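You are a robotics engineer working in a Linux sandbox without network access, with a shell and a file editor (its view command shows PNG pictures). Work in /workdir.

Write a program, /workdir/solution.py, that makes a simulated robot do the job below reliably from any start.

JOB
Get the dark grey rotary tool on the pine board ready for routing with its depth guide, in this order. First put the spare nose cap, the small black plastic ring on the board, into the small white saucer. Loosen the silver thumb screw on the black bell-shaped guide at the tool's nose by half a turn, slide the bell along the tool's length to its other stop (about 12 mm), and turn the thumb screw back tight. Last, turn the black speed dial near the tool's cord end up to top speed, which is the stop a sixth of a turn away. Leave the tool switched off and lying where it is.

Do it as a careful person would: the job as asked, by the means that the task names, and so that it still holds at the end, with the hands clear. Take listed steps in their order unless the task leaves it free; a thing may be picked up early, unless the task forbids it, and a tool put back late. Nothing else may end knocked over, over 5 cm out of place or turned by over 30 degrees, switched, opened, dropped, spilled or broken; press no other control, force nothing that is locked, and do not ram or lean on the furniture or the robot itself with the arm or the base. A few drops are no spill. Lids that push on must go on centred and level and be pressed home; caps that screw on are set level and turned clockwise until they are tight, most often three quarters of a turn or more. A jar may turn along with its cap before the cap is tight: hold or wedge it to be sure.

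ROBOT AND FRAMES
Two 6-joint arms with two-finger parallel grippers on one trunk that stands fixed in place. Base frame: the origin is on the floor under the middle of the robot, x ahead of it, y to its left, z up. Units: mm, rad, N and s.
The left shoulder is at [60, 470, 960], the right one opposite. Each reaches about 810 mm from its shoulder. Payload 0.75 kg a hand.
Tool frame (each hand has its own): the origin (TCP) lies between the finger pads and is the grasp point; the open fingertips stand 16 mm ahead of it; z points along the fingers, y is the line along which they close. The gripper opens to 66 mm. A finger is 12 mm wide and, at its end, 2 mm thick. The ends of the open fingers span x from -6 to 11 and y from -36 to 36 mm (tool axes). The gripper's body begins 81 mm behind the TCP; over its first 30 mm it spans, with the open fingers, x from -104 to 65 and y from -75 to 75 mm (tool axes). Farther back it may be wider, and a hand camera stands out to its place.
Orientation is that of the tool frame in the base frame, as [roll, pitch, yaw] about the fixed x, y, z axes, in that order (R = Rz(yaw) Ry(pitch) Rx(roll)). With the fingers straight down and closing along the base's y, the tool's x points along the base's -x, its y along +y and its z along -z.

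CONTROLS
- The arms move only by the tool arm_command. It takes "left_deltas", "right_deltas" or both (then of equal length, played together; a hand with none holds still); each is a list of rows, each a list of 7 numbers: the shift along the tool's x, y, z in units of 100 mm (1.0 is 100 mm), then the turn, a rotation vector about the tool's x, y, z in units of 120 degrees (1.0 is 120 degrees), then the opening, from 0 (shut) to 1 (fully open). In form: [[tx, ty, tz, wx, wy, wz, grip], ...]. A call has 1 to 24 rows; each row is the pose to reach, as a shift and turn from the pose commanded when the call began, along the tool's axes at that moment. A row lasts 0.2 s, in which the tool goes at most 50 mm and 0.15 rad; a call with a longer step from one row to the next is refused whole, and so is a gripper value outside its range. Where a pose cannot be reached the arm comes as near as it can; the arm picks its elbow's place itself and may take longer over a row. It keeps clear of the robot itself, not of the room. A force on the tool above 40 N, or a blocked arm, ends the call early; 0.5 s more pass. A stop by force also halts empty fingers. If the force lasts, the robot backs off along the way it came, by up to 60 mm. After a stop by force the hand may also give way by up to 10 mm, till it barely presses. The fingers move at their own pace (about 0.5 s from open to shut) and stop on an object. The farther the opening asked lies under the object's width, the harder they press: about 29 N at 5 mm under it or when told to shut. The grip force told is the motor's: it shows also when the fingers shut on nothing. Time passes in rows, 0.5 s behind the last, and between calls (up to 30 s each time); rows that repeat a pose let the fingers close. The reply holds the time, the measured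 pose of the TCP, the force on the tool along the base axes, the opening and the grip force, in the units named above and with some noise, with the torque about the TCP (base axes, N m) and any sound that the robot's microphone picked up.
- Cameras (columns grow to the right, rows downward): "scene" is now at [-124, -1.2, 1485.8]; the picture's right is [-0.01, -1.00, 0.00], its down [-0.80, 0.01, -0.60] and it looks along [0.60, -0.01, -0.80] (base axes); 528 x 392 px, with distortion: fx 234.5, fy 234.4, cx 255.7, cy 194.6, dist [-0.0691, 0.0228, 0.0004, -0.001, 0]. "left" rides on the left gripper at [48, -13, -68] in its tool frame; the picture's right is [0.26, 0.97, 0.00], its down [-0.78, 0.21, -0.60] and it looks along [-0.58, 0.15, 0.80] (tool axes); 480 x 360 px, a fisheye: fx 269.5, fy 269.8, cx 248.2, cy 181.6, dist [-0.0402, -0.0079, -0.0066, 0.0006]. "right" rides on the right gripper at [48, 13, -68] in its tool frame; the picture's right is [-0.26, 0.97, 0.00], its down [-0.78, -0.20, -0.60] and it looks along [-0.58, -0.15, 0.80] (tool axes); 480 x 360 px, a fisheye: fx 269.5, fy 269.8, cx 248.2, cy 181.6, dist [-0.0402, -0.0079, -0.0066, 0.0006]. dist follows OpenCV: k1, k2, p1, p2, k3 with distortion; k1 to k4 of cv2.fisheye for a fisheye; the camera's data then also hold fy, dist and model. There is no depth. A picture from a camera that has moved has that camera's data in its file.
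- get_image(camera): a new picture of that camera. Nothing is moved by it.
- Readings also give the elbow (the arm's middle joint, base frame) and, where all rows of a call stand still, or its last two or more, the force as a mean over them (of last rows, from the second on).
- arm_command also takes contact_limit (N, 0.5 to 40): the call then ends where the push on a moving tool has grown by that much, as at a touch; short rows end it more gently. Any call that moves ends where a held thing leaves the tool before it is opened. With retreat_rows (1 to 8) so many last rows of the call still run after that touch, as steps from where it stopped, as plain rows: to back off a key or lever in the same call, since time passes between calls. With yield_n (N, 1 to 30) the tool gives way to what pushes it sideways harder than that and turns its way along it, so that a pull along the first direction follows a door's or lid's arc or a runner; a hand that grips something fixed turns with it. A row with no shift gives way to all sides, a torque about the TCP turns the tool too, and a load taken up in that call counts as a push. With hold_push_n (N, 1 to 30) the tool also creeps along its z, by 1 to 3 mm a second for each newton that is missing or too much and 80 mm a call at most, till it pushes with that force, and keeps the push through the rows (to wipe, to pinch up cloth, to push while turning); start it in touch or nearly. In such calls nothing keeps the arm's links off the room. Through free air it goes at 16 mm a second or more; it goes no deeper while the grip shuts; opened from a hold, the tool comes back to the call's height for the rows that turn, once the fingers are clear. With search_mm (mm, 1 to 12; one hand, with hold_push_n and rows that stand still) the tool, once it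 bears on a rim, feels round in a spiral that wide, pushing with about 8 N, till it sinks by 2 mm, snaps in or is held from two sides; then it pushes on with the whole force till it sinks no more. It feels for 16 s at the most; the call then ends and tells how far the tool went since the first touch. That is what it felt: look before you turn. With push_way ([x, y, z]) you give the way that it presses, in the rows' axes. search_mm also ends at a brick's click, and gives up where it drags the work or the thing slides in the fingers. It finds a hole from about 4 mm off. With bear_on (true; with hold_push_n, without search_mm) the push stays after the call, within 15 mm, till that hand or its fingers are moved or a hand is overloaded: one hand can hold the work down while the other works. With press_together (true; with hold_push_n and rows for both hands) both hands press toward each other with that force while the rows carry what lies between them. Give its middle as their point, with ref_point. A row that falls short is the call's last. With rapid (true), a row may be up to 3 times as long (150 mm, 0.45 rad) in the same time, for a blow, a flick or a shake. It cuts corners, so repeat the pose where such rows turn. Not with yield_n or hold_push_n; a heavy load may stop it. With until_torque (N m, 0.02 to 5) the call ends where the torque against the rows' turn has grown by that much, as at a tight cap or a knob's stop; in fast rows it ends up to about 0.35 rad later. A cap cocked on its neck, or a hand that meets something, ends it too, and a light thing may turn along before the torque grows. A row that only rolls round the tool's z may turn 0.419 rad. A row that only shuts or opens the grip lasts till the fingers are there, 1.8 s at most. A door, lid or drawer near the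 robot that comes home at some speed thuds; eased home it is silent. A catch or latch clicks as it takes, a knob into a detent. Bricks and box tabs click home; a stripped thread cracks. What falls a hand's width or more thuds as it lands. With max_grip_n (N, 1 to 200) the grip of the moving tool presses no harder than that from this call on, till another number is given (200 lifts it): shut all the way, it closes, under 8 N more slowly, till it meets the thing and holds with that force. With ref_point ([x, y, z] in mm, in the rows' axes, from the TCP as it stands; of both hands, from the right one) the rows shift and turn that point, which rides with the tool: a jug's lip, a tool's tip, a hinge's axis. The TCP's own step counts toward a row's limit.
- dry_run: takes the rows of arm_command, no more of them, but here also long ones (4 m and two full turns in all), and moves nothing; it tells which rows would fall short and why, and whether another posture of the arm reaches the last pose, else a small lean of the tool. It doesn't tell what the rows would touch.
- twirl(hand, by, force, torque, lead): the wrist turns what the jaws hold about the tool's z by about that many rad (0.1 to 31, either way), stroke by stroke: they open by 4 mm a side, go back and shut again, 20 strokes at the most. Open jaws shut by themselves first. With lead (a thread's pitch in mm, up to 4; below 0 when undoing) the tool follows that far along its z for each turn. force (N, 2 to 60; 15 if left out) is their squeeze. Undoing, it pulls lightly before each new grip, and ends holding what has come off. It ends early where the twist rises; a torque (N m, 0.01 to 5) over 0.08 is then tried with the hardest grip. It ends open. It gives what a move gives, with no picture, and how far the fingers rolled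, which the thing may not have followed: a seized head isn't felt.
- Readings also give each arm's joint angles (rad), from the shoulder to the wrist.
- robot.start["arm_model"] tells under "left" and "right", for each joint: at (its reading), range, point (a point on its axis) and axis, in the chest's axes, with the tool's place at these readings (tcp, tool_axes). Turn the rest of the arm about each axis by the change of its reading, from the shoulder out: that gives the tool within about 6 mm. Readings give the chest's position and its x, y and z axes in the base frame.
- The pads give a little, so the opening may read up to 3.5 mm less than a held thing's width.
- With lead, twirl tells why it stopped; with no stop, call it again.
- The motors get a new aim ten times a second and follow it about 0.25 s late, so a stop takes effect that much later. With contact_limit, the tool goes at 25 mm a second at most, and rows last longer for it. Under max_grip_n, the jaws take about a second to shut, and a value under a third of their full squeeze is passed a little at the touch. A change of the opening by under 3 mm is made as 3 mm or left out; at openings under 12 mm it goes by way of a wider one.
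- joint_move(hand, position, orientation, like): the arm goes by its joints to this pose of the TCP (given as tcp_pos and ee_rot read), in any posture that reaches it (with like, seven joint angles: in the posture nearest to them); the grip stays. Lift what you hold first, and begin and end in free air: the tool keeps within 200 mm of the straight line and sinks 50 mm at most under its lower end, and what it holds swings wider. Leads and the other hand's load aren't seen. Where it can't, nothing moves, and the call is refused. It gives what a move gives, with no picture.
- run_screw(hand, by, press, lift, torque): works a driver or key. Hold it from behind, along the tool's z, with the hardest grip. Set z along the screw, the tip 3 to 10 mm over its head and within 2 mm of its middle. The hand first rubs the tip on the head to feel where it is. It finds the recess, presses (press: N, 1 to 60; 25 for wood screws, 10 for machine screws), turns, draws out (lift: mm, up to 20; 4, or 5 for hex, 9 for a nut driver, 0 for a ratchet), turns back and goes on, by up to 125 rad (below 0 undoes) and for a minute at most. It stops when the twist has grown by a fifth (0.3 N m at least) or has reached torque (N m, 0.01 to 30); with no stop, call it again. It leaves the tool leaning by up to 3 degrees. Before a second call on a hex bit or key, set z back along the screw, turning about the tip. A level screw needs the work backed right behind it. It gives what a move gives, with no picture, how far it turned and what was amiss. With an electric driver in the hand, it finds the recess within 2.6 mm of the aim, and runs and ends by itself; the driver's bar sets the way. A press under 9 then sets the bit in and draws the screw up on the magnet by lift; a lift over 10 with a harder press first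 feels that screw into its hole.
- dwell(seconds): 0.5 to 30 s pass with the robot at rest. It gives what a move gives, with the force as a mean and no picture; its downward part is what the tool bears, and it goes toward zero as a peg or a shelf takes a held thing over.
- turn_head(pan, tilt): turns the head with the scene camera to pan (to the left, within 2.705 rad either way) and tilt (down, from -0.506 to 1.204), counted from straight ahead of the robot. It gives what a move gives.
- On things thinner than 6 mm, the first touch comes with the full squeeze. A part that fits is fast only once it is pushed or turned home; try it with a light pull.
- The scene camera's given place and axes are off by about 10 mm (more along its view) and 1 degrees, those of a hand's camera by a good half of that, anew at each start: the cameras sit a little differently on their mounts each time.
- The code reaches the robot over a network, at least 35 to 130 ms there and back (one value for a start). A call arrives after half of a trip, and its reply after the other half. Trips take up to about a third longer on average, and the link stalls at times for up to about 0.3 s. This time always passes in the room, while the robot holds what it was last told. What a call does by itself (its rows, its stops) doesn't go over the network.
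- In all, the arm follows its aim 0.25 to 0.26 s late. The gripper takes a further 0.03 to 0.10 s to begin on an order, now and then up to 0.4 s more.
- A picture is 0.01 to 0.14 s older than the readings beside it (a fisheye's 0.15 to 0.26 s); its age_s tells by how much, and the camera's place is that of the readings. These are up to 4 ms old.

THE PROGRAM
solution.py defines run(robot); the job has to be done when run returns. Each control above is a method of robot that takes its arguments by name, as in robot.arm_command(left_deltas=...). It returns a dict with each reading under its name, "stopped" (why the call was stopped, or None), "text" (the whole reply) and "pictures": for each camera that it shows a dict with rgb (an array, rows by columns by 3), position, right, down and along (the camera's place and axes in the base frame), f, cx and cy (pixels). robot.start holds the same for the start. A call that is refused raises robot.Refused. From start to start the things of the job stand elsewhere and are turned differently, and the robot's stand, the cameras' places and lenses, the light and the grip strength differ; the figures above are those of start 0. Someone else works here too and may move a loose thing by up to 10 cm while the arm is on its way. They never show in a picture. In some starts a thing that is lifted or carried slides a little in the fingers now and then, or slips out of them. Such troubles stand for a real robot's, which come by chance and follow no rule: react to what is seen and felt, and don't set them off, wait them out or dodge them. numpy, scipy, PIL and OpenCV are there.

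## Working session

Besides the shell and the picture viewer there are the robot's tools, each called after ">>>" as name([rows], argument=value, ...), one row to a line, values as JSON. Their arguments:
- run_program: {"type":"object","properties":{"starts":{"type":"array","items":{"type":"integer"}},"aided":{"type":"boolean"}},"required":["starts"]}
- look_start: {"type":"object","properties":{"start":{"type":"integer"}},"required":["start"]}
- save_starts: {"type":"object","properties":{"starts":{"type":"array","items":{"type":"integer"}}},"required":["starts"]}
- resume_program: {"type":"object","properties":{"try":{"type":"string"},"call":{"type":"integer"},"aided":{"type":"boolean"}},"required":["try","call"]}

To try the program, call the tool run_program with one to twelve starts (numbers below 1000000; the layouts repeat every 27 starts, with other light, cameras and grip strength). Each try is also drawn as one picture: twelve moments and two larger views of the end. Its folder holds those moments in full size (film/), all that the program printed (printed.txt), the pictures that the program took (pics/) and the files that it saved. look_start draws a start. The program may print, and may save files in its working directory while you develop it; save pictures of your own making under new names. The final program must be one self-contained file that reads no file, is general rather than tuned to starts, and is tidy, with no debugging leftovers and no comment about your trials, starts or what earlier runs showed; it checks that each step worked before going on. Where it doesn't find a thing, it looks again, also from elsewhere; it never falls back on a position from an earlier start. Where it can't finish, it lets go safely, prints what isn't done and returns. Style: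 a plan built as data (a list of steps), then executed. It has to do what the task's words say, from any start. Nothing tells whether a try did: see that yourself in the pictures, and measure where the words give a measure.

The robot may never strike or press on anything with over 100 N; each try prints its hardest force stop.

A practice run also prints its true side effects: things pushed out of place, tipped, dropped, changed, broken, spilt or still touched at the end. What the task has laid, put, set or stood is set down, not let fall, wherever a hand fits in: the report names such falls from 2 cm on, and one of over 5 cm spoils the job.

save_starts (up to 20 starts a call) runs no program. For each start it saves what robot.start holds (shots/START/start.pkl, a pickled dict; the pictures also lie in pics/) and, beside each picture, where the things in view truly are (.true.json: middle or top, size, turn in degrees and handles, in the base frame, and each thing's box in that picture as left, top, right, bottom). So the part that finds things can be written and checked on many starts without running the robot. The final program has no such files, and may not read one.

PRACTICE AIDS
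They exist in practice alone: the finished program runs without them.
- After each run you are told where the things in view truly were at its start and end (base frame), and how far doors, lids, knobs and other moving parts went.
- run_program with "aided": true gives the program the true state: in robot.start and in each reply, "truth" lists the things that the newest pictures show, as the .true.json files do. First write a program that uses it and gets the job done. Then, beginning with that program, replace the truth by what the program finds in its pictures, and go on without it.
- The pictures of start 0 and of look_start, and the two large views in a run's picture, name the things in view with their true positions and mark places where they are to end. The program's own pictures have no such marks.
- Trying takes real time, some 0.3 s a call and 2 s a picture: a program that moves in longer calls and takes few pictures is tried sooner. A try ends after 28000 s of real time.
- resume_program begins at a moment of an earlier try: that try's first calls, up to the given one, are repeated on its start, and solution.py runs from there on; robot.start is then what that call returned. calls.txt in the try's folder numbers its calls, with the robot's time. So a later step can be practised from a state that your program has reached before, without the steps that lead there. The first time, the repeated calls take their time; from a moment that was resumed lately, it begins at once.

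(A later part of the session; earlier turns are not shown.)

```bash
cd /workdir && ls && cat mk.sh && wc -l geo.py vis.py hand.py shapes.py find.py arm.py job.py && cat job.py
```

```text
an2.py
arm.py
arm_old.py
arm_v28.py
ba.py
base.py
build.py
cam.py
cm.py
cm2.py
crop.py
dev.py
dev_old.py
e1.py
e10.py
e2.py
e3.py
e4.py
e5.py
e6.py
e7.py
e8.py
e9.py
find.py
find_old.py
fingfit.py
geo.py
h1.py
h2.py
h3.py
hand.py
hand_old.py
hand_v27.py
hh.py
job.py
job_old.py
job_v26.py
job_v28.py
k1.py
k2.py
k3.py
kin.py
last.sh
mk.sh
mont.py
o1.py
o2.py
o3.py
o4.py
o5.py
o6.py
o7.py
o8.py
o9.py
om.py
ov.py
pf.py
pf2.py
pics
rf.py
rig.py
rj.pkl
rj.py
rp.py
rs.py
runs
shapes.py
shapes_new.py
shapes_old.py
shapes_v26.py
shapes_v28.py
shapes_vents.py
shots
sl.py
sol_dev30.py
sol_final31.py
solution.py
solution_v26dev.py
start0
t.py
t39.py
t_fin.py
t_fin2.py
t_ik.py
t_lean.py
t_s.py
t_sc.py
t_sc2.py
tab.py
tc.py
tc2.py
tf.py
tl.py
toolG.pkl
toolfit.py
tr.py
ts.py
v
vis.py
vis_old.py
python3 build.py geo.py vis.py hand.py shapes.py find.py arm.py job.py ${1-dev.py}
   76 geo.py
  195 vis.py
   62 hand.py
  156 shapes.py
  137 find.py
  311 arm.py
  459 job.py
 1396 total
from arm import *

# A part of the rotary tool that a hand takes: its grip point in the tool's frame, its width,
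# whether it rides on the bell, the point of the hand that goes there, and the hand's least lean.
Part = namedtuple("Part", "name point width rides own lean")
TOOL_BODY = Part("tool's body", np.array([-125, 0, 0.0]), 51.0, 0, np.array([3, 0, 5.0]), 0.44)
THUMB_SCREW = Part("thumb screw", np.array([0, 0, 30.7]), 14.6, 1, np.array([5, 0, 13.5]), 0.44)
SPEED_DIAL = Part("speed dial", np.array([DIAL[0], 0, 31.0]), 21.6, 0, np.array([4.3, 0, 13.5]), 0.26)

CAP_PINCH, PINCH_HEIGHT = np.array([4, 0, FINGER_TIP - 5]), 9.5
SAUCER_DEPTH = 22.0
STROKE = 0.9
# The clockwise twist that keeps the thumb screw tight while a hand steadies the tool by it.
SNUG = -0.12


class RotaryTool:
    """What is known of the rotary tool: its pose as it was last seen, and how far the bell is slid out."""

    def __init__(self, pose):
        self.pose, self.slide = pose, 0.0

    @property
    def nose(self):
        return self.pose[:3, 0]

    def own(self, part):
        return part.point + part.rides * self.slide * NOSE

    def place(self, part):
        return carry(self.pose, self.own(part))

    def on_board(self, x, y, height):
        """The place beside the tool at x and y of its frame, some height over the board."""
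        return np.r_[carry(self.pose, [x, y, 0])[:2], self.pose[2, 3] - AXIS_HEIGHT + height]

    def covers(self, picture, place):
        """Whether the line of sight to a place meets the tool or passes close by it."""
        sight = place + np.arange(0, 120, 3)[:, None, None] * unit(picture.pose[:3, 3] - place)
        return inside_tool(carry(invert(self.pose), sight + 16 * compass_rose(8)), self.slide).any()

    def take_best(self, fits, least):
        """Goes by the best of some fits, if it meets at least a share of the tool's edges."""
        fits = [found for found in fits if found[0].share() >= least]
        if fits:
            _, self.pose, self.slide = max(fits, key=lambda found: found[0].share())
        return bool(fits)

    def search(self, picture, part):
        """Looks for the tool in a hand's picture, up to a hand's width from where it is expected."""
        poses = [self.pose, *tool_candidates(picture, self.on_board(-75, 0, AXIS_HEIGHT), 130)[:3]]
        fits = [fit_tool(picture, pose, (0, BELL_TRAVEL), self.own(part), 12, (-0.08, 0, 0.08)) for pose in poses]
        return self.take_best([fit_tool(picture, pose, [slide], self.own(part), 5) for _, pose, slide in fits], 0.58)

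    def see(self, arm, part, doubt=5.0, slides=None):
        """Measures the tool anew with a hand's camera, and gives the picture."""
        picture, pivot = arm.look(), self.own(part)
        fits = [fit_tool(picture, self.pose, slides or [self.slide], pivot, doubt)]
        if fits[0][0].share() < 0.63:
            fits.append(fit_tool(picture, self.pose, (0, 6, BELL_TRAVEL), pivot, doubt + 4))
        fits += [fit_tool(picture, pose, [slide], pivot, doubt) for _, pose, slide in fits]
        if not self.take_best(fits, 0.45):
            raise Trouble(f"the {arm.side} camera lost sight of the rotary tool")
        return picture

    def approach(self, arm, part, twist=0.0, lean_way=1):
        """Brings the open fingers round a part, measuring it on the way; gives the hand's axes."""
        arm.calibrate(self.place(part))
        leans = lean_way * np.linspace(part.lean, MOST_LEAN, 30)
        axes = arm.chain.posture(part.own, self.place(part), twist, leans, FINE_BENDS)
        if axes is None:
            raise Trouble(f"the {part.name} is out of reach")
        for distance in (120, 165, 90):
            arm.move(hand_at(axes, part.own + [0, 0, distance], self.place(part)))
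            if self.search(arm.look(), part):
                break
        else:
            raise Trouble("the rotary tool is not where it was")
        arm.opening = min(part.width + 15, FULL_GAP)
        for distance, steepness in ((55, 0.5), (25, 1), (11, 1), (4, 1)):
            place = self.place(part) + distance * unit(steepness * UP - axes[:, 2])
            arm.move(hand_at(axes, part.own, place), pace=2 + 0.2 * distance)
            self.see(arm, part, doubt=3 + 0.07 * distance)
        return axes


class Knob:
    """A knob on the tool, worked by a hand that swings about the knob's axis. Angles count counter-clockwise."""

    GIVE = 0.3

    def __init__(self, tool, arm, part, middle, first):
        """Comes to the knob at the angle first of a swing whose middle has the given twist."""
        self.tool, self.arm, self.part = tool, arm, part
        self.middle = turn(-first * UP) @ tool.approach(arm, part, middle + first)

    @property
    def place(self):
        return self.tool.place(self.part)

    @property
    def pinch(self):
        return carry(self.arm.pose, self.part.own)

    def axes(self, angle):
        """The hand's axes at an angle of the swing, with the fingers closing square to the knob's axis."""
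        axis = self.tool.pose[:3, 2]
        return turn(axis * angle) @ turn(np.cross(UP, axis)) @ self.middle

    @property
    def angle(self):
        closing = self.arm.pose[:3, 1]
        return np.arctan2(closing @ self.axes(np.pi / 2)[:, 1], closing @ self.axes(0)[:, 1])

    def swing(self, angle, first, last):
        """Swings the hand to an angle while the pinch goes from one place to another."""
        count = int(max(abs(angle - self.angle) / 0.06, np.linalg.norm(last - first))) + 3
        orientations = [self.axes(between) for between in np.linspace(self.angle, angle, count)[1:]]
        self.arm.glide(self.part.own, np.linspace(first, last, count)[1:], orientations, self.GIVE)

    def shift(self, distance):
        """Leads the held knob along the tool, toward its nose."""
        self.swing(self.angle, self.pinch, self.pinch + distance * self.tool.nose)

    def twist(self, angle):
        """Turns the fingers on by a small angle from where they hold the knob."""
        orientations = [turn(between * UP) @ self.arm.pose[:3, :3] for between in np.linspace(0, angle, 4)[1:]]
        self.arm.glide(self.part.own, [self.pinch] * 3, orientations, self.GIVE)

    def open_at(self, angle):
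        """Lets go, swings to an angle a little above the knob and looks from there."""
        self.arm.release()
        if abs(angle - self.angle) > 0.1:
            self.swing(angle, self.place + 4 * UP, self.place + 4 * UP)
        return self.tool.see(self.arm, self.part)

    def held(self, slack):
        """Whether the fingers are shut on the knob, within slack (mm) of its grip point's height."""
        self.tool.see(self.arm, self.part)
        miss = self.place - self.pinch
        return -2.6 < self.arm.gap - self.part.width < 0.8 and abs(miss[2]) < slack and np.hypot(*miss[:2]) < 2 * slack

    def take(self, angle, force):
        for _ in range(4):
            self.open_at(angle)
            if self.arm.trim(self.part.own, self.place, self.axes(angle), self.GIVE, (1.0, 1.8, 1.5)):
                self.arm.grip(force)
                if self.held(2.6):
                    return
        raise Trouble(f"the fingers got no good hold of the {self.part.name}")

    def stroke(self, angle, force, pull=0.0):
        """Turns the knob in one grip, first drawing it along the tool by pull; tells how far the fingers took it."""
        self.open_at(angle / 2)
        end = self.place + pull * self.tool.nose
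        self.take(-angle / 2, force)
        first, start = self.angle, self.pinch + pull * self.tool.nose
        if pull:
            self.shift(pull)
        self.swing(angle / 2, start, end)
        return abs(self.angle - first) if self.held(4.0) else 0.0

    def turn_to_stop(self, angle, pull=0.0):
        """Turns the knob to a stop that is this angle away, and on till the fingers have slid on it for a stroke."""
        turned = 0.0
        for _ in range(9):
            turned += self.stroke(np.sign(angle) * STROKE, 25, pull * (turned < 0.7 * abs(angle)))
            if turned > abs(angle) + STROKE:
                return
        raise Trouble(f"the fingers keep slipping off the {self.part.name}")


class Porter:
    """One hand's work with the loose things on the board."""

    def __init__(self, tool, arm, scene):
        self.tool, self.arm, self.scene = tool, arm, scene
        self.foot = self.origin = self.lean = None

    def look(self):
        picture = self.arm.look()
        if self.foot is not None:
            middle = picture.pixels_of(carry(self.arm.pose, self.foot) + CAP.height * UP)
            cv2.circle(picture.hidden, np.int32(middle).tolist(), 50, 1, -1)
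        return picture

    def hints(self, thing):
        """Where to look for a thing: where the head's camera sees its like, then all round the tool."""
        seen = thing.candidates(self.scene, self.tool.on_board(-40, 0, thing.height), 300)
        return [*seen[:3], *(self.tool.on_board(x, 0, thing.height) for x in (90, -110))]

    def sightings(self, thing, hints):
        """Looks at each hint from a few sides; yields each sighting of the thing with the picture that shows it."""
        for hint in hints:
            outward = heading(self.arm.chain.bearing(hint))
            for shift in (-10, -90, 60):
                if self.arm.hover(hint + shift * outward, 120):
                    picture = self.look()
                    guesses = thing.candidates(picture, hint, 130)
                    seen = thing.recognise(picture, [at for at in guesses if not self.tool.covers(picture, at)])
                    if seen:
                        yield seen, picture
        raise Trouble(f"the {thing.name} was not found within reach")

    def find_saucer(self, hints):
        """A sighting of the saucer, and whether the cap lies in it."""
        saucer, picture = next(self.sightings(SAUCER, hints))
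        return saucer, bool(CAP.candidates(picture, saucer.place + (CAP.height + 3 - SAUCER_DEPTH) * UP, 28))

    def free_twist(self, picture, cap):
        """The hand's twist at which its fingers find most bare wood beside the cap, and meet a tipped cap squarely."""
        zone = grid(np.arange(-18, 9, 2), np.r_[-24:-15:2, 16:25:2], [0])

        def cost(twist):
            axes = turn((self.arm.chain.bearing(cap.place) + twist) * UP)
            wood = picture.sample(picture.warmth, picture.pixels_of(carry(frame(axes, cap.place), zone))).mean()
            return 0.03 * abs(twist) + 0.3 * abs(np.prod(cap.axes[:, 2] @ axes[:, :2])) - wood

        return min(np.linspace(-0.45, 0.45, 11), key=cost)

    def close_in(self, cap, axes):
        """Brings the open fingers round the cap; gives its last sighting, or None where it is not there after all."""
        self.arm.opening = 45.0
        for distance in (70, 28, 7):
            pose = hand_at(axes, CAP_PINCH + [0, 0, distance], cap.foot + PINCH_HEIGHT * UP)
            self.arm.move(pose, pace=3 + 0.2 * distance)
            picture = self.look()
            if distance > 50:
                cap = CAP.recognise(picture, CAP.candidates(picture, cap.place, 25)[:1])
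            else:
                cap = CAP.track(picture, cap, 3 + 0.08 * distance)
            if cap is None:
                self.arm.withdraw()
                break
        return cap

    def pick_cap(self):
        arm = self.arm
        for seen, picture in self.sightings(CAP, self.hints(CAP)):
            axes = arm.chain.posture(CAP_PINCH, seen.place, self.free_twist(picture, seen))
            cap = axes is not None and self.close_in(seen, axes)
            if cap:
                arm.trim(CAP_PINCH, cap.foot + PINCH_HEIGHT * UP, axes, 0.15, (1.5, 2.5, 2.0))
                arm.grip(10)
                self.origin, self.lean, self.foot = cap.foot, arm.lean, carry(invert(arm.pose), cap.foot)
                return self.check_cap()

    def check_cap(self):
        if self.arm.gap < 9:
            self.foot = None
            raise Trouble("the nose cap is not between the fingers")

    def bring(self, place, pace):
        """Takes the underside of the held cap straight to a place, as level as the reach allows."""
        axes = self.arm.chain.posture(self.foot, place, leans=LEANS[LEANS >= self.lean - 0.1])
        if axes is None:
            raise Trouble("the place for the nose cap is out of reach")
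        self.arm.move(hand_at(axes, self.foot, place), pace)
        self.check_cap()

    def carry_over(self, place):
        """Carries the cap low over the board, round the tool's nose, to above a place."""
        height = max(place[2] - 4, self.origin[2] + SAUCER.height) + 17
        start = carry(self.arm.pose, self.foot)
        (x0, y0, _), (x1, y1, _) = carry(invert(self.tool.pose), [start, place])
        if start[2] < height - 2:
            self.arm.move(frame(origin=(height - start[2]) * UP) @ self.arm.pose, pace=5)
        corners = [(100, 75 * np.sign(y)) for x, y in ((x0, y0), (x1, y1)) if y0 * y1 < 0 and x < 80]
        for stop in [*(self.tool.on_board(x, y, 0) for x, y in corners), place]:
            self.bring(np.r_[stop[:2], height], pace=14)

    def let_go(self):
        self.foot = None
        self.arm.release(room=10)
        self.arm.withdraw()

    def lower_into(self, saucer):
        """Sets the held cap on the saucer's floor; tells whether the saucer was still there for it.

        Leaning fingers set it beyond the middle, so that they keep clear of the near rim.
        """
        self.carry_over(saucer.place)
        saucer = SAUCER.track(self.look(), saucer, 6)
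        if saucer:
            spot = saucer.place + heading(self.arm.chain.bearing(saucer.place)) * max(22 * (self.arm.lean - 0.4), 0)
            self.bring(spot + 5 * UP, pace=3)
            self.bring(spot + (2 - SAUCER_DEPTH) * UP, pace=3)
            self.let_go()
        return bool(saucer)

    def put_back(self):
        """Sets a cap that is still held down where it was picked up."""
        if self.foot is not None:
            self.carry_over(self.origin)
            self.bring(self.origin + 2 * UP, pace=3)
            self.let_go()


class Job:
    """The steps of the job. Each checks its own outcome and raises Trouble where that is wrong."""

    def __init__(self, rig):
        self.rig = rig
        self.scene = self.tool = self.porter = self.screw = self.bell_stop = self.first_face = None

    @property
    def hands(self):
        """The arm on the side of the tool's cord, and the one on the side of its nose."""
        return sorted(self.rig.arms, key=lambda arm: arm.chain.shoulder @ self.tool.nose)

    def clear_hands(self):
        for arm in self.rig.arms:
            arm.relax()
        if self.porter:
            self.porter.put_back()
        self.screw = None
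        for arm in self.rig.arms:
            arm.park()

    def find_tool(self):
        ahead = np.array(self.rig.state["chest position"]) + [500, 0, -150]
        for pan in (0.0, 0.3, -0.3):
            self.rig.call("turn_head", pan=pan, tilt=0.95)
            self.scene = Picture(self.rig.photograph("scene"))
            for pose in tool_candidates(self.scene, ahead, 350)[:4:2]:
                self.tool = RotaryTool(pose)
                arm, screw = self.hands[1], self.tool.place(THUMB_SCREW)
                arm.calibrate(screw)
                for distance in (140, 190):
                    if arm.hover(screw, distance) and self.tool.search(arm.look(), THUMB_SCREW):
                        return
                arm.park()
        raise Trouble("the rotary tool was not found")

    def stow_cap(self):
        porter = self.porter = Porter(self.tool, self.hands[1], self.scene)
        saucer, filled = porter.find_saucer(porter.hints(SAUCER))
        if not filled:
            porter.pick_cap()
            if not porter.lower_into(saucer):
                saucer = porter.find_saucer([saucer.place])[0]
                if not porter.lower_into(saucer):
                    raise Trouble("the saucer is not where it was")
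            if not porter.find_saucer([saucer.place])[1]:
                raise Trouble("the nose cap is not in the saucer")

    def hold_tool(self):
        arm, other = self.hands
        other.park()
        twist = wrap(compass(-self.tool.nose) - arm.chain.bearing(self.tool.place(TOOL_BODY)))
        axes = self.tool.approach(arm, TOOL_BODY, twist, lean_way=-1)
        arm.trim(TOOL_BODY.own, self.tool.place(TOOL_BODY), axes, 0.0, (2.0, 6.0, 3.5))
        arm.grip(25)
        if abs(arm.gap - TOOL_BODY.width) > 4:
            raise Trouble("the fingers got no good hold of the tool's body")

    @property
    def side_on(self):
        """The end of the swing round the thumb screw from which the camera sees the bell's side best."""
        bearing = self.hands[1].chain.bearing(self.tool.place(THUMB_SCREW))
        return np.sign(np.cross(self.tool.nose, heading(bearing))[2]) * -STROKE / 2

    def reach_screw(self):
        self.screw = Knob(self.tool, self.hands[1], THUMB_SCREW, 0.0, self.side_on)

    def loosen_screw(self):
        self.reach_screw()
        if self.bell_stop is None:
            self.bell_stop = BELL_TRAVEL if self.measure_slide() < BELL_TRAVEL / 2 else 0.0
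        self.screw.turn_to_stop(np.pi)

    def measure_slide(self):
        self.tool.see(self.screw.arm, THUMB_SCREW, slides=(0, 3, 6, 9, BELL_TRAVEL))
        return self.tool.slide

    def bell_short(self):
        """How far the bell is seen to be from the stop that it is to go to."""
        return abs(self.bell_stop - self.measure_slide())

    @property
    def bell_way(self):
        return 1 if self.bell_stop else -1

    def slide_bell(self):
        screw = self.screw
        screw.take(self.side_on, 25)
        start, angle, way = screw.pinch, screw.angle, self.bell_way * self.tool.nose
        first = self.bell_short()
        for lead in range(5, 26, 5):
            screw.swing(angle, start + (lead - 5) * way, start + lead * way)
            short = self.bell_short()
            if short < 0.7:
                return
            if lead >= 10 and first - short < 1.5:
                break
        if short > 1.5:
            raise Trouble("the bell does not slide to its stop")

    def tighten_screw(self):
        self.screw.turn_to_stop(-np.pi, pull=4.0 * self.bell_way)
        self.screw.arm.relax()
        self.screw.shift(-4.0 * self.bell_way)
        short = self.bell_short()
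        self.screw.arm.relax()
        if short > 1.5:
            raise Trouble("the bell is not fast at its stop")

    def hold_by_screw(self):
        if self.screw is None:
            self.reach_screw()
        self.screw.take(0.15, 25)
        self.screw.twist(SNUG)
        self.hands[0].withdraw()

    def turn_dial(self):
        dial = Knob(self.tool, self.hands[0], SPEED_DIAL, 0.17, 0.0)
        if self.first_face is None:
            self.first_face = dial_face(dial.open_at(0), self.tool.pose)
        turned = 0.0
        for force in (15, 20, 25, 29):
            dial.stroke(0.7, force)
            self.screw.twist(SNUG)
            before, turned = turned, face_turn(self.first_face, dial_face(dial.open_at(0), self.tool.pose)) or 0.0
            if turned > np.radians(50) and (force > 15 and turned > np.radians(56) or turned < before + 0.04):
                return
        raise Trouble("the speed dial is not seen to have turned by a sixth of a turn")


# After trouble in a step the hands are cleared, and the steps in again are done before its next try.
Step = namedtuple("Step", "name action tries again")
CLEAR = Step("take the hands clear", Job.clear_hands, 3, [])
FIND = Step("find the rotary tool", Job.find_tool, 3, [])
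STOW = Step("put the nose cap into the saucer", Job.stow_cap, 6, [FIND])
HOLD = Step("steady the tool by its body", Job.hold_tool, 4, [FIND])
LOOSEN = Step("loosen the thumb screw", Job.loosen_screw, 4, [FIND, HOLD])
SLIDE = Step("slide the bell to its other stop", Job.slide_bell, 3, [FIND, HOLD, LOOSEN])
TIGHTEN = Step("tighten the thumb screw", Job.tighten_screw, 3, [FIND, HOLD, LOOSEN, SLIDE])
ANCHOR = Step("steady the tool by its thumb screw", Job.hold_by_screw, 3, [FIND, HOLD])
SPEED = Step("turn the speed dial up to its stop", Job.turn_dial, 3, [FIND, HOLD, ANCHOR])
PLAN = [CLEAR, FIND, STOW, HOLD, LOOSEN, SLIDE, TIGHTEN, ANCHOR, SPEED, CLEAR]


def run(robot):
    job, todo, troubles = Job(Rig(robot)), list(PLAN), Counter()
    while todo:
        step = todo[0]
        try:
            step.action(job)
            todo.pop(0)
        except Trouble as trouble:
            print(f"Could not {step.name}: {trouble}.")
            troubles[step.name] += 1
            if troubles[step.name] == step.tries:
                break
            todo = [CLEAR, *step.again, *todo] if step is not CLEAR else todo
    if todo:
        with suppress(Trouble):
            job.clear_hands()
    print("Not done: " + "; ".join(step.name for step in todo) if todo else "All steps are done.")
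```

```bash
cd /workdir && cat find.py arm.py
```

```text
from shapes import *


class Overhead:
    """A picture redrawn as the map of a level plane, reach mm round a centre."""

    def __init__(self, picture, centre, reach, cell):
        steps = np.arange(-reach, reach + 0.1, cell)
        self.cell, self.places = cell, centre + grid(steps, steps, [0]).reshape(len(steps), -1, 3)
        pixels = picture.pixels_of(self.places)
        blur = 0.4 * cell * picture.focal[0] / np.linalg.norm(centre - picture.pose[:3, 3])
        rgb = np.log(picture.sample(cv2.GaussianBlur(picture.rgb, (0, 0), blur), pixels) + 8)
        rgb[~picture.shows(pixels)] = np.nan
        red, _, blue = np.moveaxis(rgb, -1, 0)
        self.white, self.black = 2 * blue - red, blue - 2 * red

    def contrast(self, image, insides, outsides):
        """For each cell, how clearly (up to 1) the image is higher at the inside offsets than at the outside ones."""
        offsets = np.round(np.stack([insides, outsides], 1)[..., :2] / self.cell).astype(int)
        pad, size = abs(offsets).max(), len(image)
        padded = np.pad(image, pad, constant_values=np.nan)
        total, seen = np.zeros((2, size, size), np.float32)
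        for (i, j), (k, l) in offsets + pad:
            step = 2 * np.tanh(2.5 * np.maximum(padded[i:i + size, j:j + size] - padded[k:k + size, l:l + size], 0)) - 1
            total += np.nan_to_num(step)
            seen += np.isfinite(step)
        return total / np.maximum(seen, 0.6 * len(offsets))

    def peaks(self, scores, least, apart):
        """The cells of the best few separate scores."""
        scores, cells = scores.copy(), []
        while len(cells) < 4 and scores.max() > least:
            cells.append(np.unravel_index(scores.argmax(), scores.shape))
            scores[np.linalg.norm(self.places - self.places[cells[-1]], axis=-1) < apart] = 0
        return cells


def tool_candidates(picture, centre, reach):
    """Likely poses of the rotary tool, best first, with its axis in the level of centre."""
    plan, middle = Overhead(picture, centre, reach + 130, 4), -75 * NOSE
    x = np.array([-165, -140, -115, -90, -55, -42, -30, -15, 22, 30.0])
    radius = np.interp(x, *np.r_[BODY, NECK, BELL].T)
    insides = np.r_[np.c_[x, 0.6 * radius], np.c_[x, -0.6 * radius], [[-170, 12], [-170, -12], [24, 15], [24, -15]]]
    beside = 1.4 * radius + 7
    outsides = np.r_[np.c_[x, beside], np.c_[x, -beside], [[-200, 20], [-200, -20], [56, 15], [56, -15]]]
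    insides, outsides = (np.c_[points, 0 * points[:, 0]] - middle for points in (insides, outsides))
    turns = [turn(angle * UP) for angle in np.arange(48) * np.pi / 24]
    scores = np.array([plan.contrast(plan.black, insides @ axes.T, outsides @ axes.T) for axes in turns])
    poses = []
    for cell in plan.peaks(scores.max(0), 0.4, 130):
        best = scores[(slice(None), *cell)].argmax()
        for axes in (turns[best], turns[best - 24]):
            axes = axes @ turn([0, -AXIS_SLOPE, 0])
            poses.append(frame(axes, plan.places[cell] - axes @ middle - AXIS_SLOPE * middle[0] * UP))
    return poses


class Sighting(namedtuple("Sighting", "place axes height share")):
    """How a round thing is seen to rest: its place and axes, its place's height, and the share of its edges met."""

    @property
    def foot(self):
        return self.place - self.height * UP


class Round:
    """A round thing on the board.

    Its colour shows at the first of radii and not at the second. wall lists radii with their heights along its axis,
    counted from its place, and so do rings for the edges on its ends. stances lists the axes and the heights at
    which it can rest.
    """

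    def __init__(self, name, colour, radii, wall, rings, stances):
        self.name, self.colour, self.radii, self.rings, self.stances = name, colour, radii, rings, stances
        self.height = stances[0][1]
        self.skin = np.concatenate([radius * compass_rose(96) + height * UP for radius, height in wall])

    def outline(self, eye):
        """The thing's edges as seen from a point of its own frame."""
        outline, sight = Outline(), unit(-eye)
        seen = (self.skin - eye) @ axes_round(sight).T
        flat = np.float32(seen[:, :2] / seen[:, 2:])
        hull = cv2.convexHull(flat, clockwise=True, returnPoints=False).ravel()
        hull = np.r_[hull, hull[0]]
        run = np.r_[0, np.linalg.norm(np.diff(flat[hull], axis=0), axis=1).cumsum()]
        corners = np.transpose([np.interp(np.linspace(0, run[-1], 145), run, axis) for axis in self.skin[hull].T])
        outline.add(DARK if self.colour == "black" else WHITE, corners[1::3], unit(corners[2::3] - corners[:-1:3]))
        for radius, height in self.rings:
            outline.circle(EITHER, height * UP, radius, 32, np.sign(height) * sight[2] < -0.3)
        return outline.close()

    def candidates(self, picture, centre, reach):
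        """Likely places, best first, in the level of centre."""
        inner, outer = self.radii
        plan = Overhead(picture, centre, reach + outer, 2)
        scores = plan.contrast(getattr(plan, self.colour), inner * compass_rose(24), outer * compass_rose(24))
        scores[np.linalg.norm(plan.places - centre, axis=-1) > reach] = 0
        return [plan.places[cell] for cell in plan.peaks(scores, 0.3, 1.5 * outer)]

    def measure(self, picture, place, axes, height, doubt):
        """Fits the thing in one stance near a guessed place, whose distance is known to within doubt."""
        pose, eye = frame(axes, place), picture.pose[:3, 3]
        shifts, outline = axes_round(unit(place - eye)), self.outline(carry(invert(pose), eye))

        def model(x):
            return invert(picture.pose) @ frame(turn(x[3:]) @ axes, place + x[:3] @ shifts), outline

        span = np.linspace(-0.3, 0.3, 25) * self.radii[1]
        steps = grid(span, span, np.linspace(-2 * doubt, 2 * doubt, 9))
        fit = Fit(picture, model, np.zeros(6), [8, 8, doubt, 0.04, 0.04, 0.15 * np.hypot(*axes[:2, 2]) + 0.01])
        fit.search(steps).search(steps / 3).refine()
        pose = picture.pose @ model(fit.x)[0]
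        return Sighting(pose[:3, 3], pose[:3, :3], height, fit.share(0.5))

    def recognise(self, picture, guesses):
        """The best sighting of the thing in any stance at some guessed places, or None."""
        sightings = [self.measure(picture, guess + (height - self.height) * UP, axes, height, 10)
                     for guess in guesses for axes, height in self.stances]
        return max((seen for seen in sightings if seen.share > 0.62), key=lambda seen: seen.share, default=None)

    def track(self, picture, known, doubt):
        """A new sighting near a known one, or that one where the colour shows but no clear edge; else None."""
        patches = self.candidates(picture, known.place, 25)[:1]
        for guess in (known.place, *patches):
            seen = self.measure(picture, guess, known.axes, known.height, doubt)
            if seen.share > 0.55:
                return seen
        return known if patches else None


CAP = Round("nose cap", "black", (9, 21), [(10.4, 6.75), (12.45, 5.55), (13.65, 4.0), (9.9, -6.75)],
            [(9.25, 7.0), (7.85, -6.75), (9.9, -6.75)],
            [(np.eye(3), 6.75), (turn([np.pi, 0, 0]), 6.75),
             *((turn(k * np.pi / 6 * UP) @ turn([1.28, 0, 0]), 12.0) for k in range(12))])
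SAUCER = Round("saucer", "white", (33, 52), [(42.0, 0), (42.0, -1.5), (40.7, -7), (38.8, -13), (34.1, -19)],
               [], [(np.eye(3), 30.0)])
from find import *

JOINTS = [0, 1, 3, 4, 5, 6]
SHOULDER, ELBOW = 1, 2
ROW_TURN = np.radians(120)
FULL_GAP = 66.0
STRAIGHTEST_ELBOW, BENT_ELBOW = 0.36, 0.7
MOST_LEAN = 0.96
LEANS = np.arange(0, 0.85, 0.02)
# Leans of the hand and the bends that the elbow has to have at them, for plain work and for fine work.
PLAIN_BENDS = ([0.42, 0.84], [1.0, 0.58])
FINE_BENDS = ([0.42, 0.57, 0.9, MOST_LEAN], [1.0, 0.85, 0.85, BENT_ELBOW])
FINGERTIPS = np.array([0, 0, FINGER_TIP])


class Trouble(Exception):
    """A step could not be done."""


class Chain:
    """One arm's kinematics, from the model that the robot gives."""

    def __init__(self, start, side):
        model = start["arm_model"][side]
        chest = frame(Rotation.from_matrix(np.array(start["chest axes"]).T).as_matrix(), start["chest position"])
        self.home, self.limits = np.array(model["at"])[JOINTS], np.array(model["range"])[JOINTS]
        self.limits = self.limits + [0.06, -0.06]
        self.limits[ELBOW, 0] = STRAIGHTEST_ELBOW
        self.points = carry(chest, np.array(model["point"])[JOINTS])
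        self.axes = unit(np.array(model["axis"])[JOINTS]) @ chest[:3, :3].T
        self.tool = chest @ frame(Rotation.from_matrix(np.array(model["tool_axes"]).T).as_matrix(), model["tcp"])
        self.shoulder = self.points[SHOULDER]

    def solve(self, q):
        """The tool's pose at these joint angles, and its Jacobian."""
        pose, axes, points = np.eye(4), [], []
        for axis, point, angle in zip(self.axes, self.points, q - self.home):
            axes.append(pose[:3, :3] @ axis)
            points.append(carry(pose, point))
            rotation = turn(axis * angle)
            pose = pose @ frame(rotation, point - rotation @ point)
        pose = pose @ self.tool
        return pose, np.r_[np.cross(axes, pose[:3, 3] - points).T, np.transpose(axes)]

    def pose(self, q):
        return self.solve(q)[0]

    def joints(self, pose, q):
        """Joint angles near q for a pose, and by how much (mm) they miss it."""
        q, scale = np.array(q, float), np.array([1, 1, 1, 200, 200, 200.0])
        for _ in range(40):
            now, jacobian = self.solve(q)
            miss = np.r_[pose[:3, 3] - now[:3, 3], turn_vector(pose[:3, :3] @ now[:3, :3].T)] * scale
            if np.linalg.norm(miss) < 0.01:
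                break
            jacobian = jacobian * scale[:, None]
            at_limit = np.clip(q + np.sign(miss @ jacobian), *self.limits.T) == q
            jacobian[:, at_limit] = 0
            step = np.linalg.solve(jacobian.T @ jacobian + 4 * np.eye(6), jacobian.T @ miss)
            q = np.clip(q + step * min(1, 0.3 / max(abs(step).max(), 1e-9)), *self.limits.T)
        return q, np.linalg.norm(miss)

    def finely(self, q, own, place, axes, give):
        """Joint angles near q that put a point of the hand at a place.

        The shoulder sticks and jumps, so it stays as it is while leaning the hand, by give at most, will do instead.
        The hand leans enough to keep the elbow bent, for a straight arm cannot be steered finely.
        """
        def leaned(angle):
            return self.joints(hand_at(axes @ turn([0, -angle, 0]), own, place), q)

        def root(joint, value, least, most):
            """The lean in a range that brings a joint nearest to a value."""
            def excess(angle):
                return leaned(angle)[0][joint] - value

            first, last = excess(least), excess(most)
            if first * last < 0:
                return brentq(excess, least, most, xtol=1e-4)
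            return least if abs(first) < abs(last) else most

        most = min(0.6 * give, MOST_LEAN - np.arccos(-axes[2, 2]))
        least = root(ELBOW, BENT_ELBOW, -give, most)
        found, miss = leaned(root(SHOULDER, q[SHOULDER], least, most))
        if miss > 1:
            raise Trouble("the hand is at the edge of its reach")
        return found

    def bearing(self, point):
        """The compass direction from the shoulder to a point."""
        return compass(point - self.shoulder)

    def reach(self, pose):
        """Joint angles for a pose with the elbow up, and by how much (mm) they miss it."""
        swing = wrap(self.bearing(pose[:3, 3]) - self.bearing(self.tool[:3, 3])) * self.axes[0, 2]
        q = np.array([self.home[0] + swing, 0.7, 0.9, 0, 1.3, 0])
        rest = self.pose(q)[:3, :3].T @ pose[:3, :3]
        q[5] = np.arctan2(rest[1, 0] - rest[0, 1], rest[0, 0] + rest[1, 1]) * np.sign(self.axes[5] @ self.tool[:3, 2])
        return self.joints(pose, q)

    def posture(self, own, place, twist=0.0, leans=LEANS, bends=PLAIN_BENDS):
        """The hand's axes at the first lean that puts a point of it at a place with the elbow well bent, or None.

        The hand faces away from the shoulder, turned from there by twist.
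        """
        for lean in leans:
            axes = hand_axes(self.bearing(place) + twist, lean)
            q, miss = self.reach(hand_at(axes, own, place))
            if miss < 0.5 and q[ELBOW] > np.interp(abs(lean), *bends):
                return axes
        return None


def hand_axes(facing, lean):
    """Fingers down and the camera looking toward facing; then the fingers leaned that way."""
    return turn(facing * UP) @ turn([0, -lean, 0]) @ np.diag([-1.0, 1, -1])


def hand_at(axes, own, place):
    """The hand's pose that puts one of its own points at a place."""
    return frame(axes, place - axes @ own)


class Arm:
    """One arm, steered by its joints so that their sag and friction can be allowed for."""

    def __init__(self, rig, side):
        self.rig, self.side = rig, side
        self.chain = Chain(rig.robot.start, side)
        self.mount, self.calibrated = nominal_mount(side), False
        self.opening, self.aim = FULL_GAP, None

    def reading(self, name):
        return self.rig.state[f"{self.side}_{name}"]

    @property
    def gap(self):
        return self.reading("finger_gap")

    @property
    def pose(self):
        return frame(Rotation.from_euler("xyz", self.reading("ee_rot")).as_matrix(), self.reading("tcp_pos"))

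    @property
    def lean(self):
        return np.arccos(-self.pose[2, 2])

    @property
    def q(self):
        """The joint angles, from their coarse readings and the finer one of the tool's pose."""
        q, read = np.array(self.reading("joint angles"))[JOINTS], self.pose
        pose, jacobian = self.chain.solve(q)
        weight = np.array([1, 1, 1, 600, 600, 600.0])
        miss = np.r_[read[:3, 3] - pose[:3, 3], turn_vector(read[:3, :3] @ pose[:3, :3].T)] * weight
        jacobian = jacobian * weight[:, None]
        return q + np.linalg.solve(jacobian.T @ jacobian + 400.0 ** 2 * np.eye(6), jacobian.T @ miss)

    def lag(self, q, way):
        """How far the aim has to lead each joint while it turns the given way (-1 to 1)."""
        load = np.linalg.norm((carry(self.chain.pose(q), [0, 0, -150]) - self.chain.shoulder)[:2]) / 540
        sag = np.array([0, -0.023 * load, -0.006, 0, 0.003, 0])
        return sag + way * np.array([0.003, 0.015 * load, 0.004, 0.005, 0.004, 0.005])

    def aim_at(self, aim):
        """Gives the arm an absolute aim close to where it stands."""
        self.aim, pose = aim, self.chain.pose(aim)
        self.rig.call("joint_move", hand=self.side, position=pose[:3, 3].tolist(),
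                      orientation=Rotation.from_matrix(pose[:3, :3]).as_euler("xyz").tolist(),
                      like=list(self.reading("joint angles")))

    def relax(self):
        """Aims the arm at where it stands, so that it presses on nothing and its aim is known."""
        self.aim_at(self.q + self.lag(self.q, 0))

    def play(self, aims, **options):
        """Sends joint aims as rows; tells whether they ran to their end."""
        for first in range(0, len(aims), 24):
            batch, base = aims[first:first + 24], invert(self.chain.pose(self.aim))
            steps = [base @ self.chain.pose(aim) for aim in batch]
            rows = [[*(step[:3, 3] / 100).tolist(), *(turn_vector(step[:3, :3]) / ROW_TURN).tolist(),
                     float(self.opening / FULL_GAP)] for step in steps]
            if self.rig.call("arm_command", **{f"{self.side}_deltas": rows}, **options)["stopped"]:
                self.relax()
                return False
            self.aim = batch[-1]
        return True

    def follow(self, path):
        """Leads the joints along a path of joint angles that begins where they stand."""
        aims, way = [], np.zeros(6)
        for before, q in zip(path, path[1:]):
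            way = np.where(abs(q - before) > 3e-4, np.sign(q - before), way)
            aims.append(q + self.lag(q, way))
        return self.play(aims + aims[-1:] * 2)

    def line(self, goal, pace):
        """Joint angles along a straight way of the fingertips to the goal's joint angles, pace mm apart at most."""
        start = self.q
        first, last = (carry(self.chain.pose(q), FINGERTIPS) for q in (start, goal))
        change = goal - start
        swing = abs(change[[0, 3, 5]]).sum() + abs(change[[1, 2, 4]].sum())
        count = int(np.ceil(max(np.linalg.norm(last - first) / pace, swing / 0.11, 2)))
        path = [start]
        for share in np.arange(1, count + 1) / count:
            q = start + share * change
            wanted = hand_at(self.chain.pose(q)[:3, :3], FINGERTIPS, first + share * (last - first))
            path.append(self.chain.joints(wanted, q)[0])
        return path

    def move(self, pose, pace=24.0):
        """Goes straight to a pose. The joints' friction can read as a push, so one stop is followed by a slower try."""
        goal = self.chain.reach(pose)[0]
        if not (self.follow(self.line(goal, pace)) or self.follow(self.line(goal, pace / 2))):
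            raise Trouble(f"the {self.side} hand was stopped on its way")

    def glide(self, own, places, orientations, give):
        """Leads a point of the hand finely through places."""
        path = [self.q]
        for place, axes in zip(places, orientations):
            path.append(self.chain.finely(path[-1], own, place, axes, give))
        self.follow(path)

    def trim(self, own, place, axes, give, within):
        """Corrects the hand in small steps till a point of it is at a place; tells whether it is.

        within gives the miss allowed along the fingers' way of closing, across it and in height.
        """
        closing = axes[:, 1]
        ways = np.array([closing, np.cross(UP, closing), UP])
        before, step, urge = np.zeros(3), np.zeros(6), np.zeros(6)
        for _ in range(14):
            q, miss = self.q, place - carry(self.pose, own)
            at_ease = abs(self.aim - q - self.lag(q, 0))[SHOULDER] < 0.007 and closing @ self.pose[:3, 1] > 0.9995
            if at_ease and (abs(ways @ miss) < within).all():
                return True
            if np.linalg.norm(miss) > 25:
                break
            urge = urge + 0.5 * step if np.linalg.norm(miss - before) < 0.6 else np.zeros(6)
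            step, before = self.chain.finely(q, own, carry(self.chain.pose(q), own) + miss, axes, give) - q, miss
            self.aim_at(q + step + urge + self.lag(q, np.clip(step / 0.003, -1, 1)))
        return False

    def grip(self, force):
        self.opening = 0.0
        self.play([self.aim] * 3, max_grip_n=force)

    def release(self, room=16.0):
        """Opens shut fingers by room; open ones stay as they are."""
        if self.opening == 0:
            self.opening = min(self.gap + room, FULL_GAP)
            self.play([self.aim] * 2)

    def withdraw(self):
        """Lets go and backs the fingers out of the work."""
        self.release()
        self.move(frame(origin=65 * unit(UP - self.pose[:3, 2])) @ self.pose, pace=8)

    def park(self):
        """Takes the open hand up and to its own side."""
        place = self.chain.shoulder * [1, 0.85, 1] + [270, 0, 70]
        if self.pose[2, 3] < place[2] - 40:
            self.withdraw()
        self.opening = FULL_GAP
        self.move(hand_at(self.chain.posture(FINGERTIPS, place), FINGERTIPS, place), pace=32)

    def hover(self, place, distance):
        """Points the fingers at a place from some way off; tells whether that is within reach."""
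        own = FINGERTIPS + [0, 0, distance]
        axes = self.chain.posture(own, place)
        if axes is not None:
            self.move(hand_at(axes, own, place))
        return axes is not None

    def look(self):
        picture = Picture(self.rig.photograph(self.side))
        picture.pose = self.pose @ self.mount
        picture.hidden = finger_mask(picture, self.mount, self.gap)
        return picture

    def shot_at(self, opening):
        self.opening = opening
        self.play([self.aim] * 3)
        return self.rig.photograph(self.side), self.gap

    def calibrate(self, place):
        """Finds how the hand's camera sits, from its view of the fingers at two openings, near a place."""
        for shift in (-60, -140, 20):
            if not self.calibrated and self.hover(place + shift * heading(self.chain.bearing(place)), 130):
                self.mount, fit = fit_mount(self.side, *zip(self.shot_at(13.0), self.shot_at(FULL_GAP)))
                self.calibrated = fit.share(0.5) > 0.7
        if not self.calibrated:
            raise Trouble(f"the {self.side} camera does not show its fingers clearly")


class Rig:
    """The robot, its newest readings and its two arms."""

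    def __init__(self, robot):
        self.robot, self.state = robot, robot.start
        self.arms = [Arm(self, "left"), Arm(self, "right")]

    def call(self, name, **arguments):
        try:
            reply = getattr(self.robot, name)(**arguments)
        except self.robot.Refused as refusal:
            raise Trouble(f"{name} was refused: {refusal}") from refusal
        self.state = {**self.state, **reply}
        return reply

    def photograph(self, camera):
        return self.call("get_image", camera=camera)["pictures"][camera]
```

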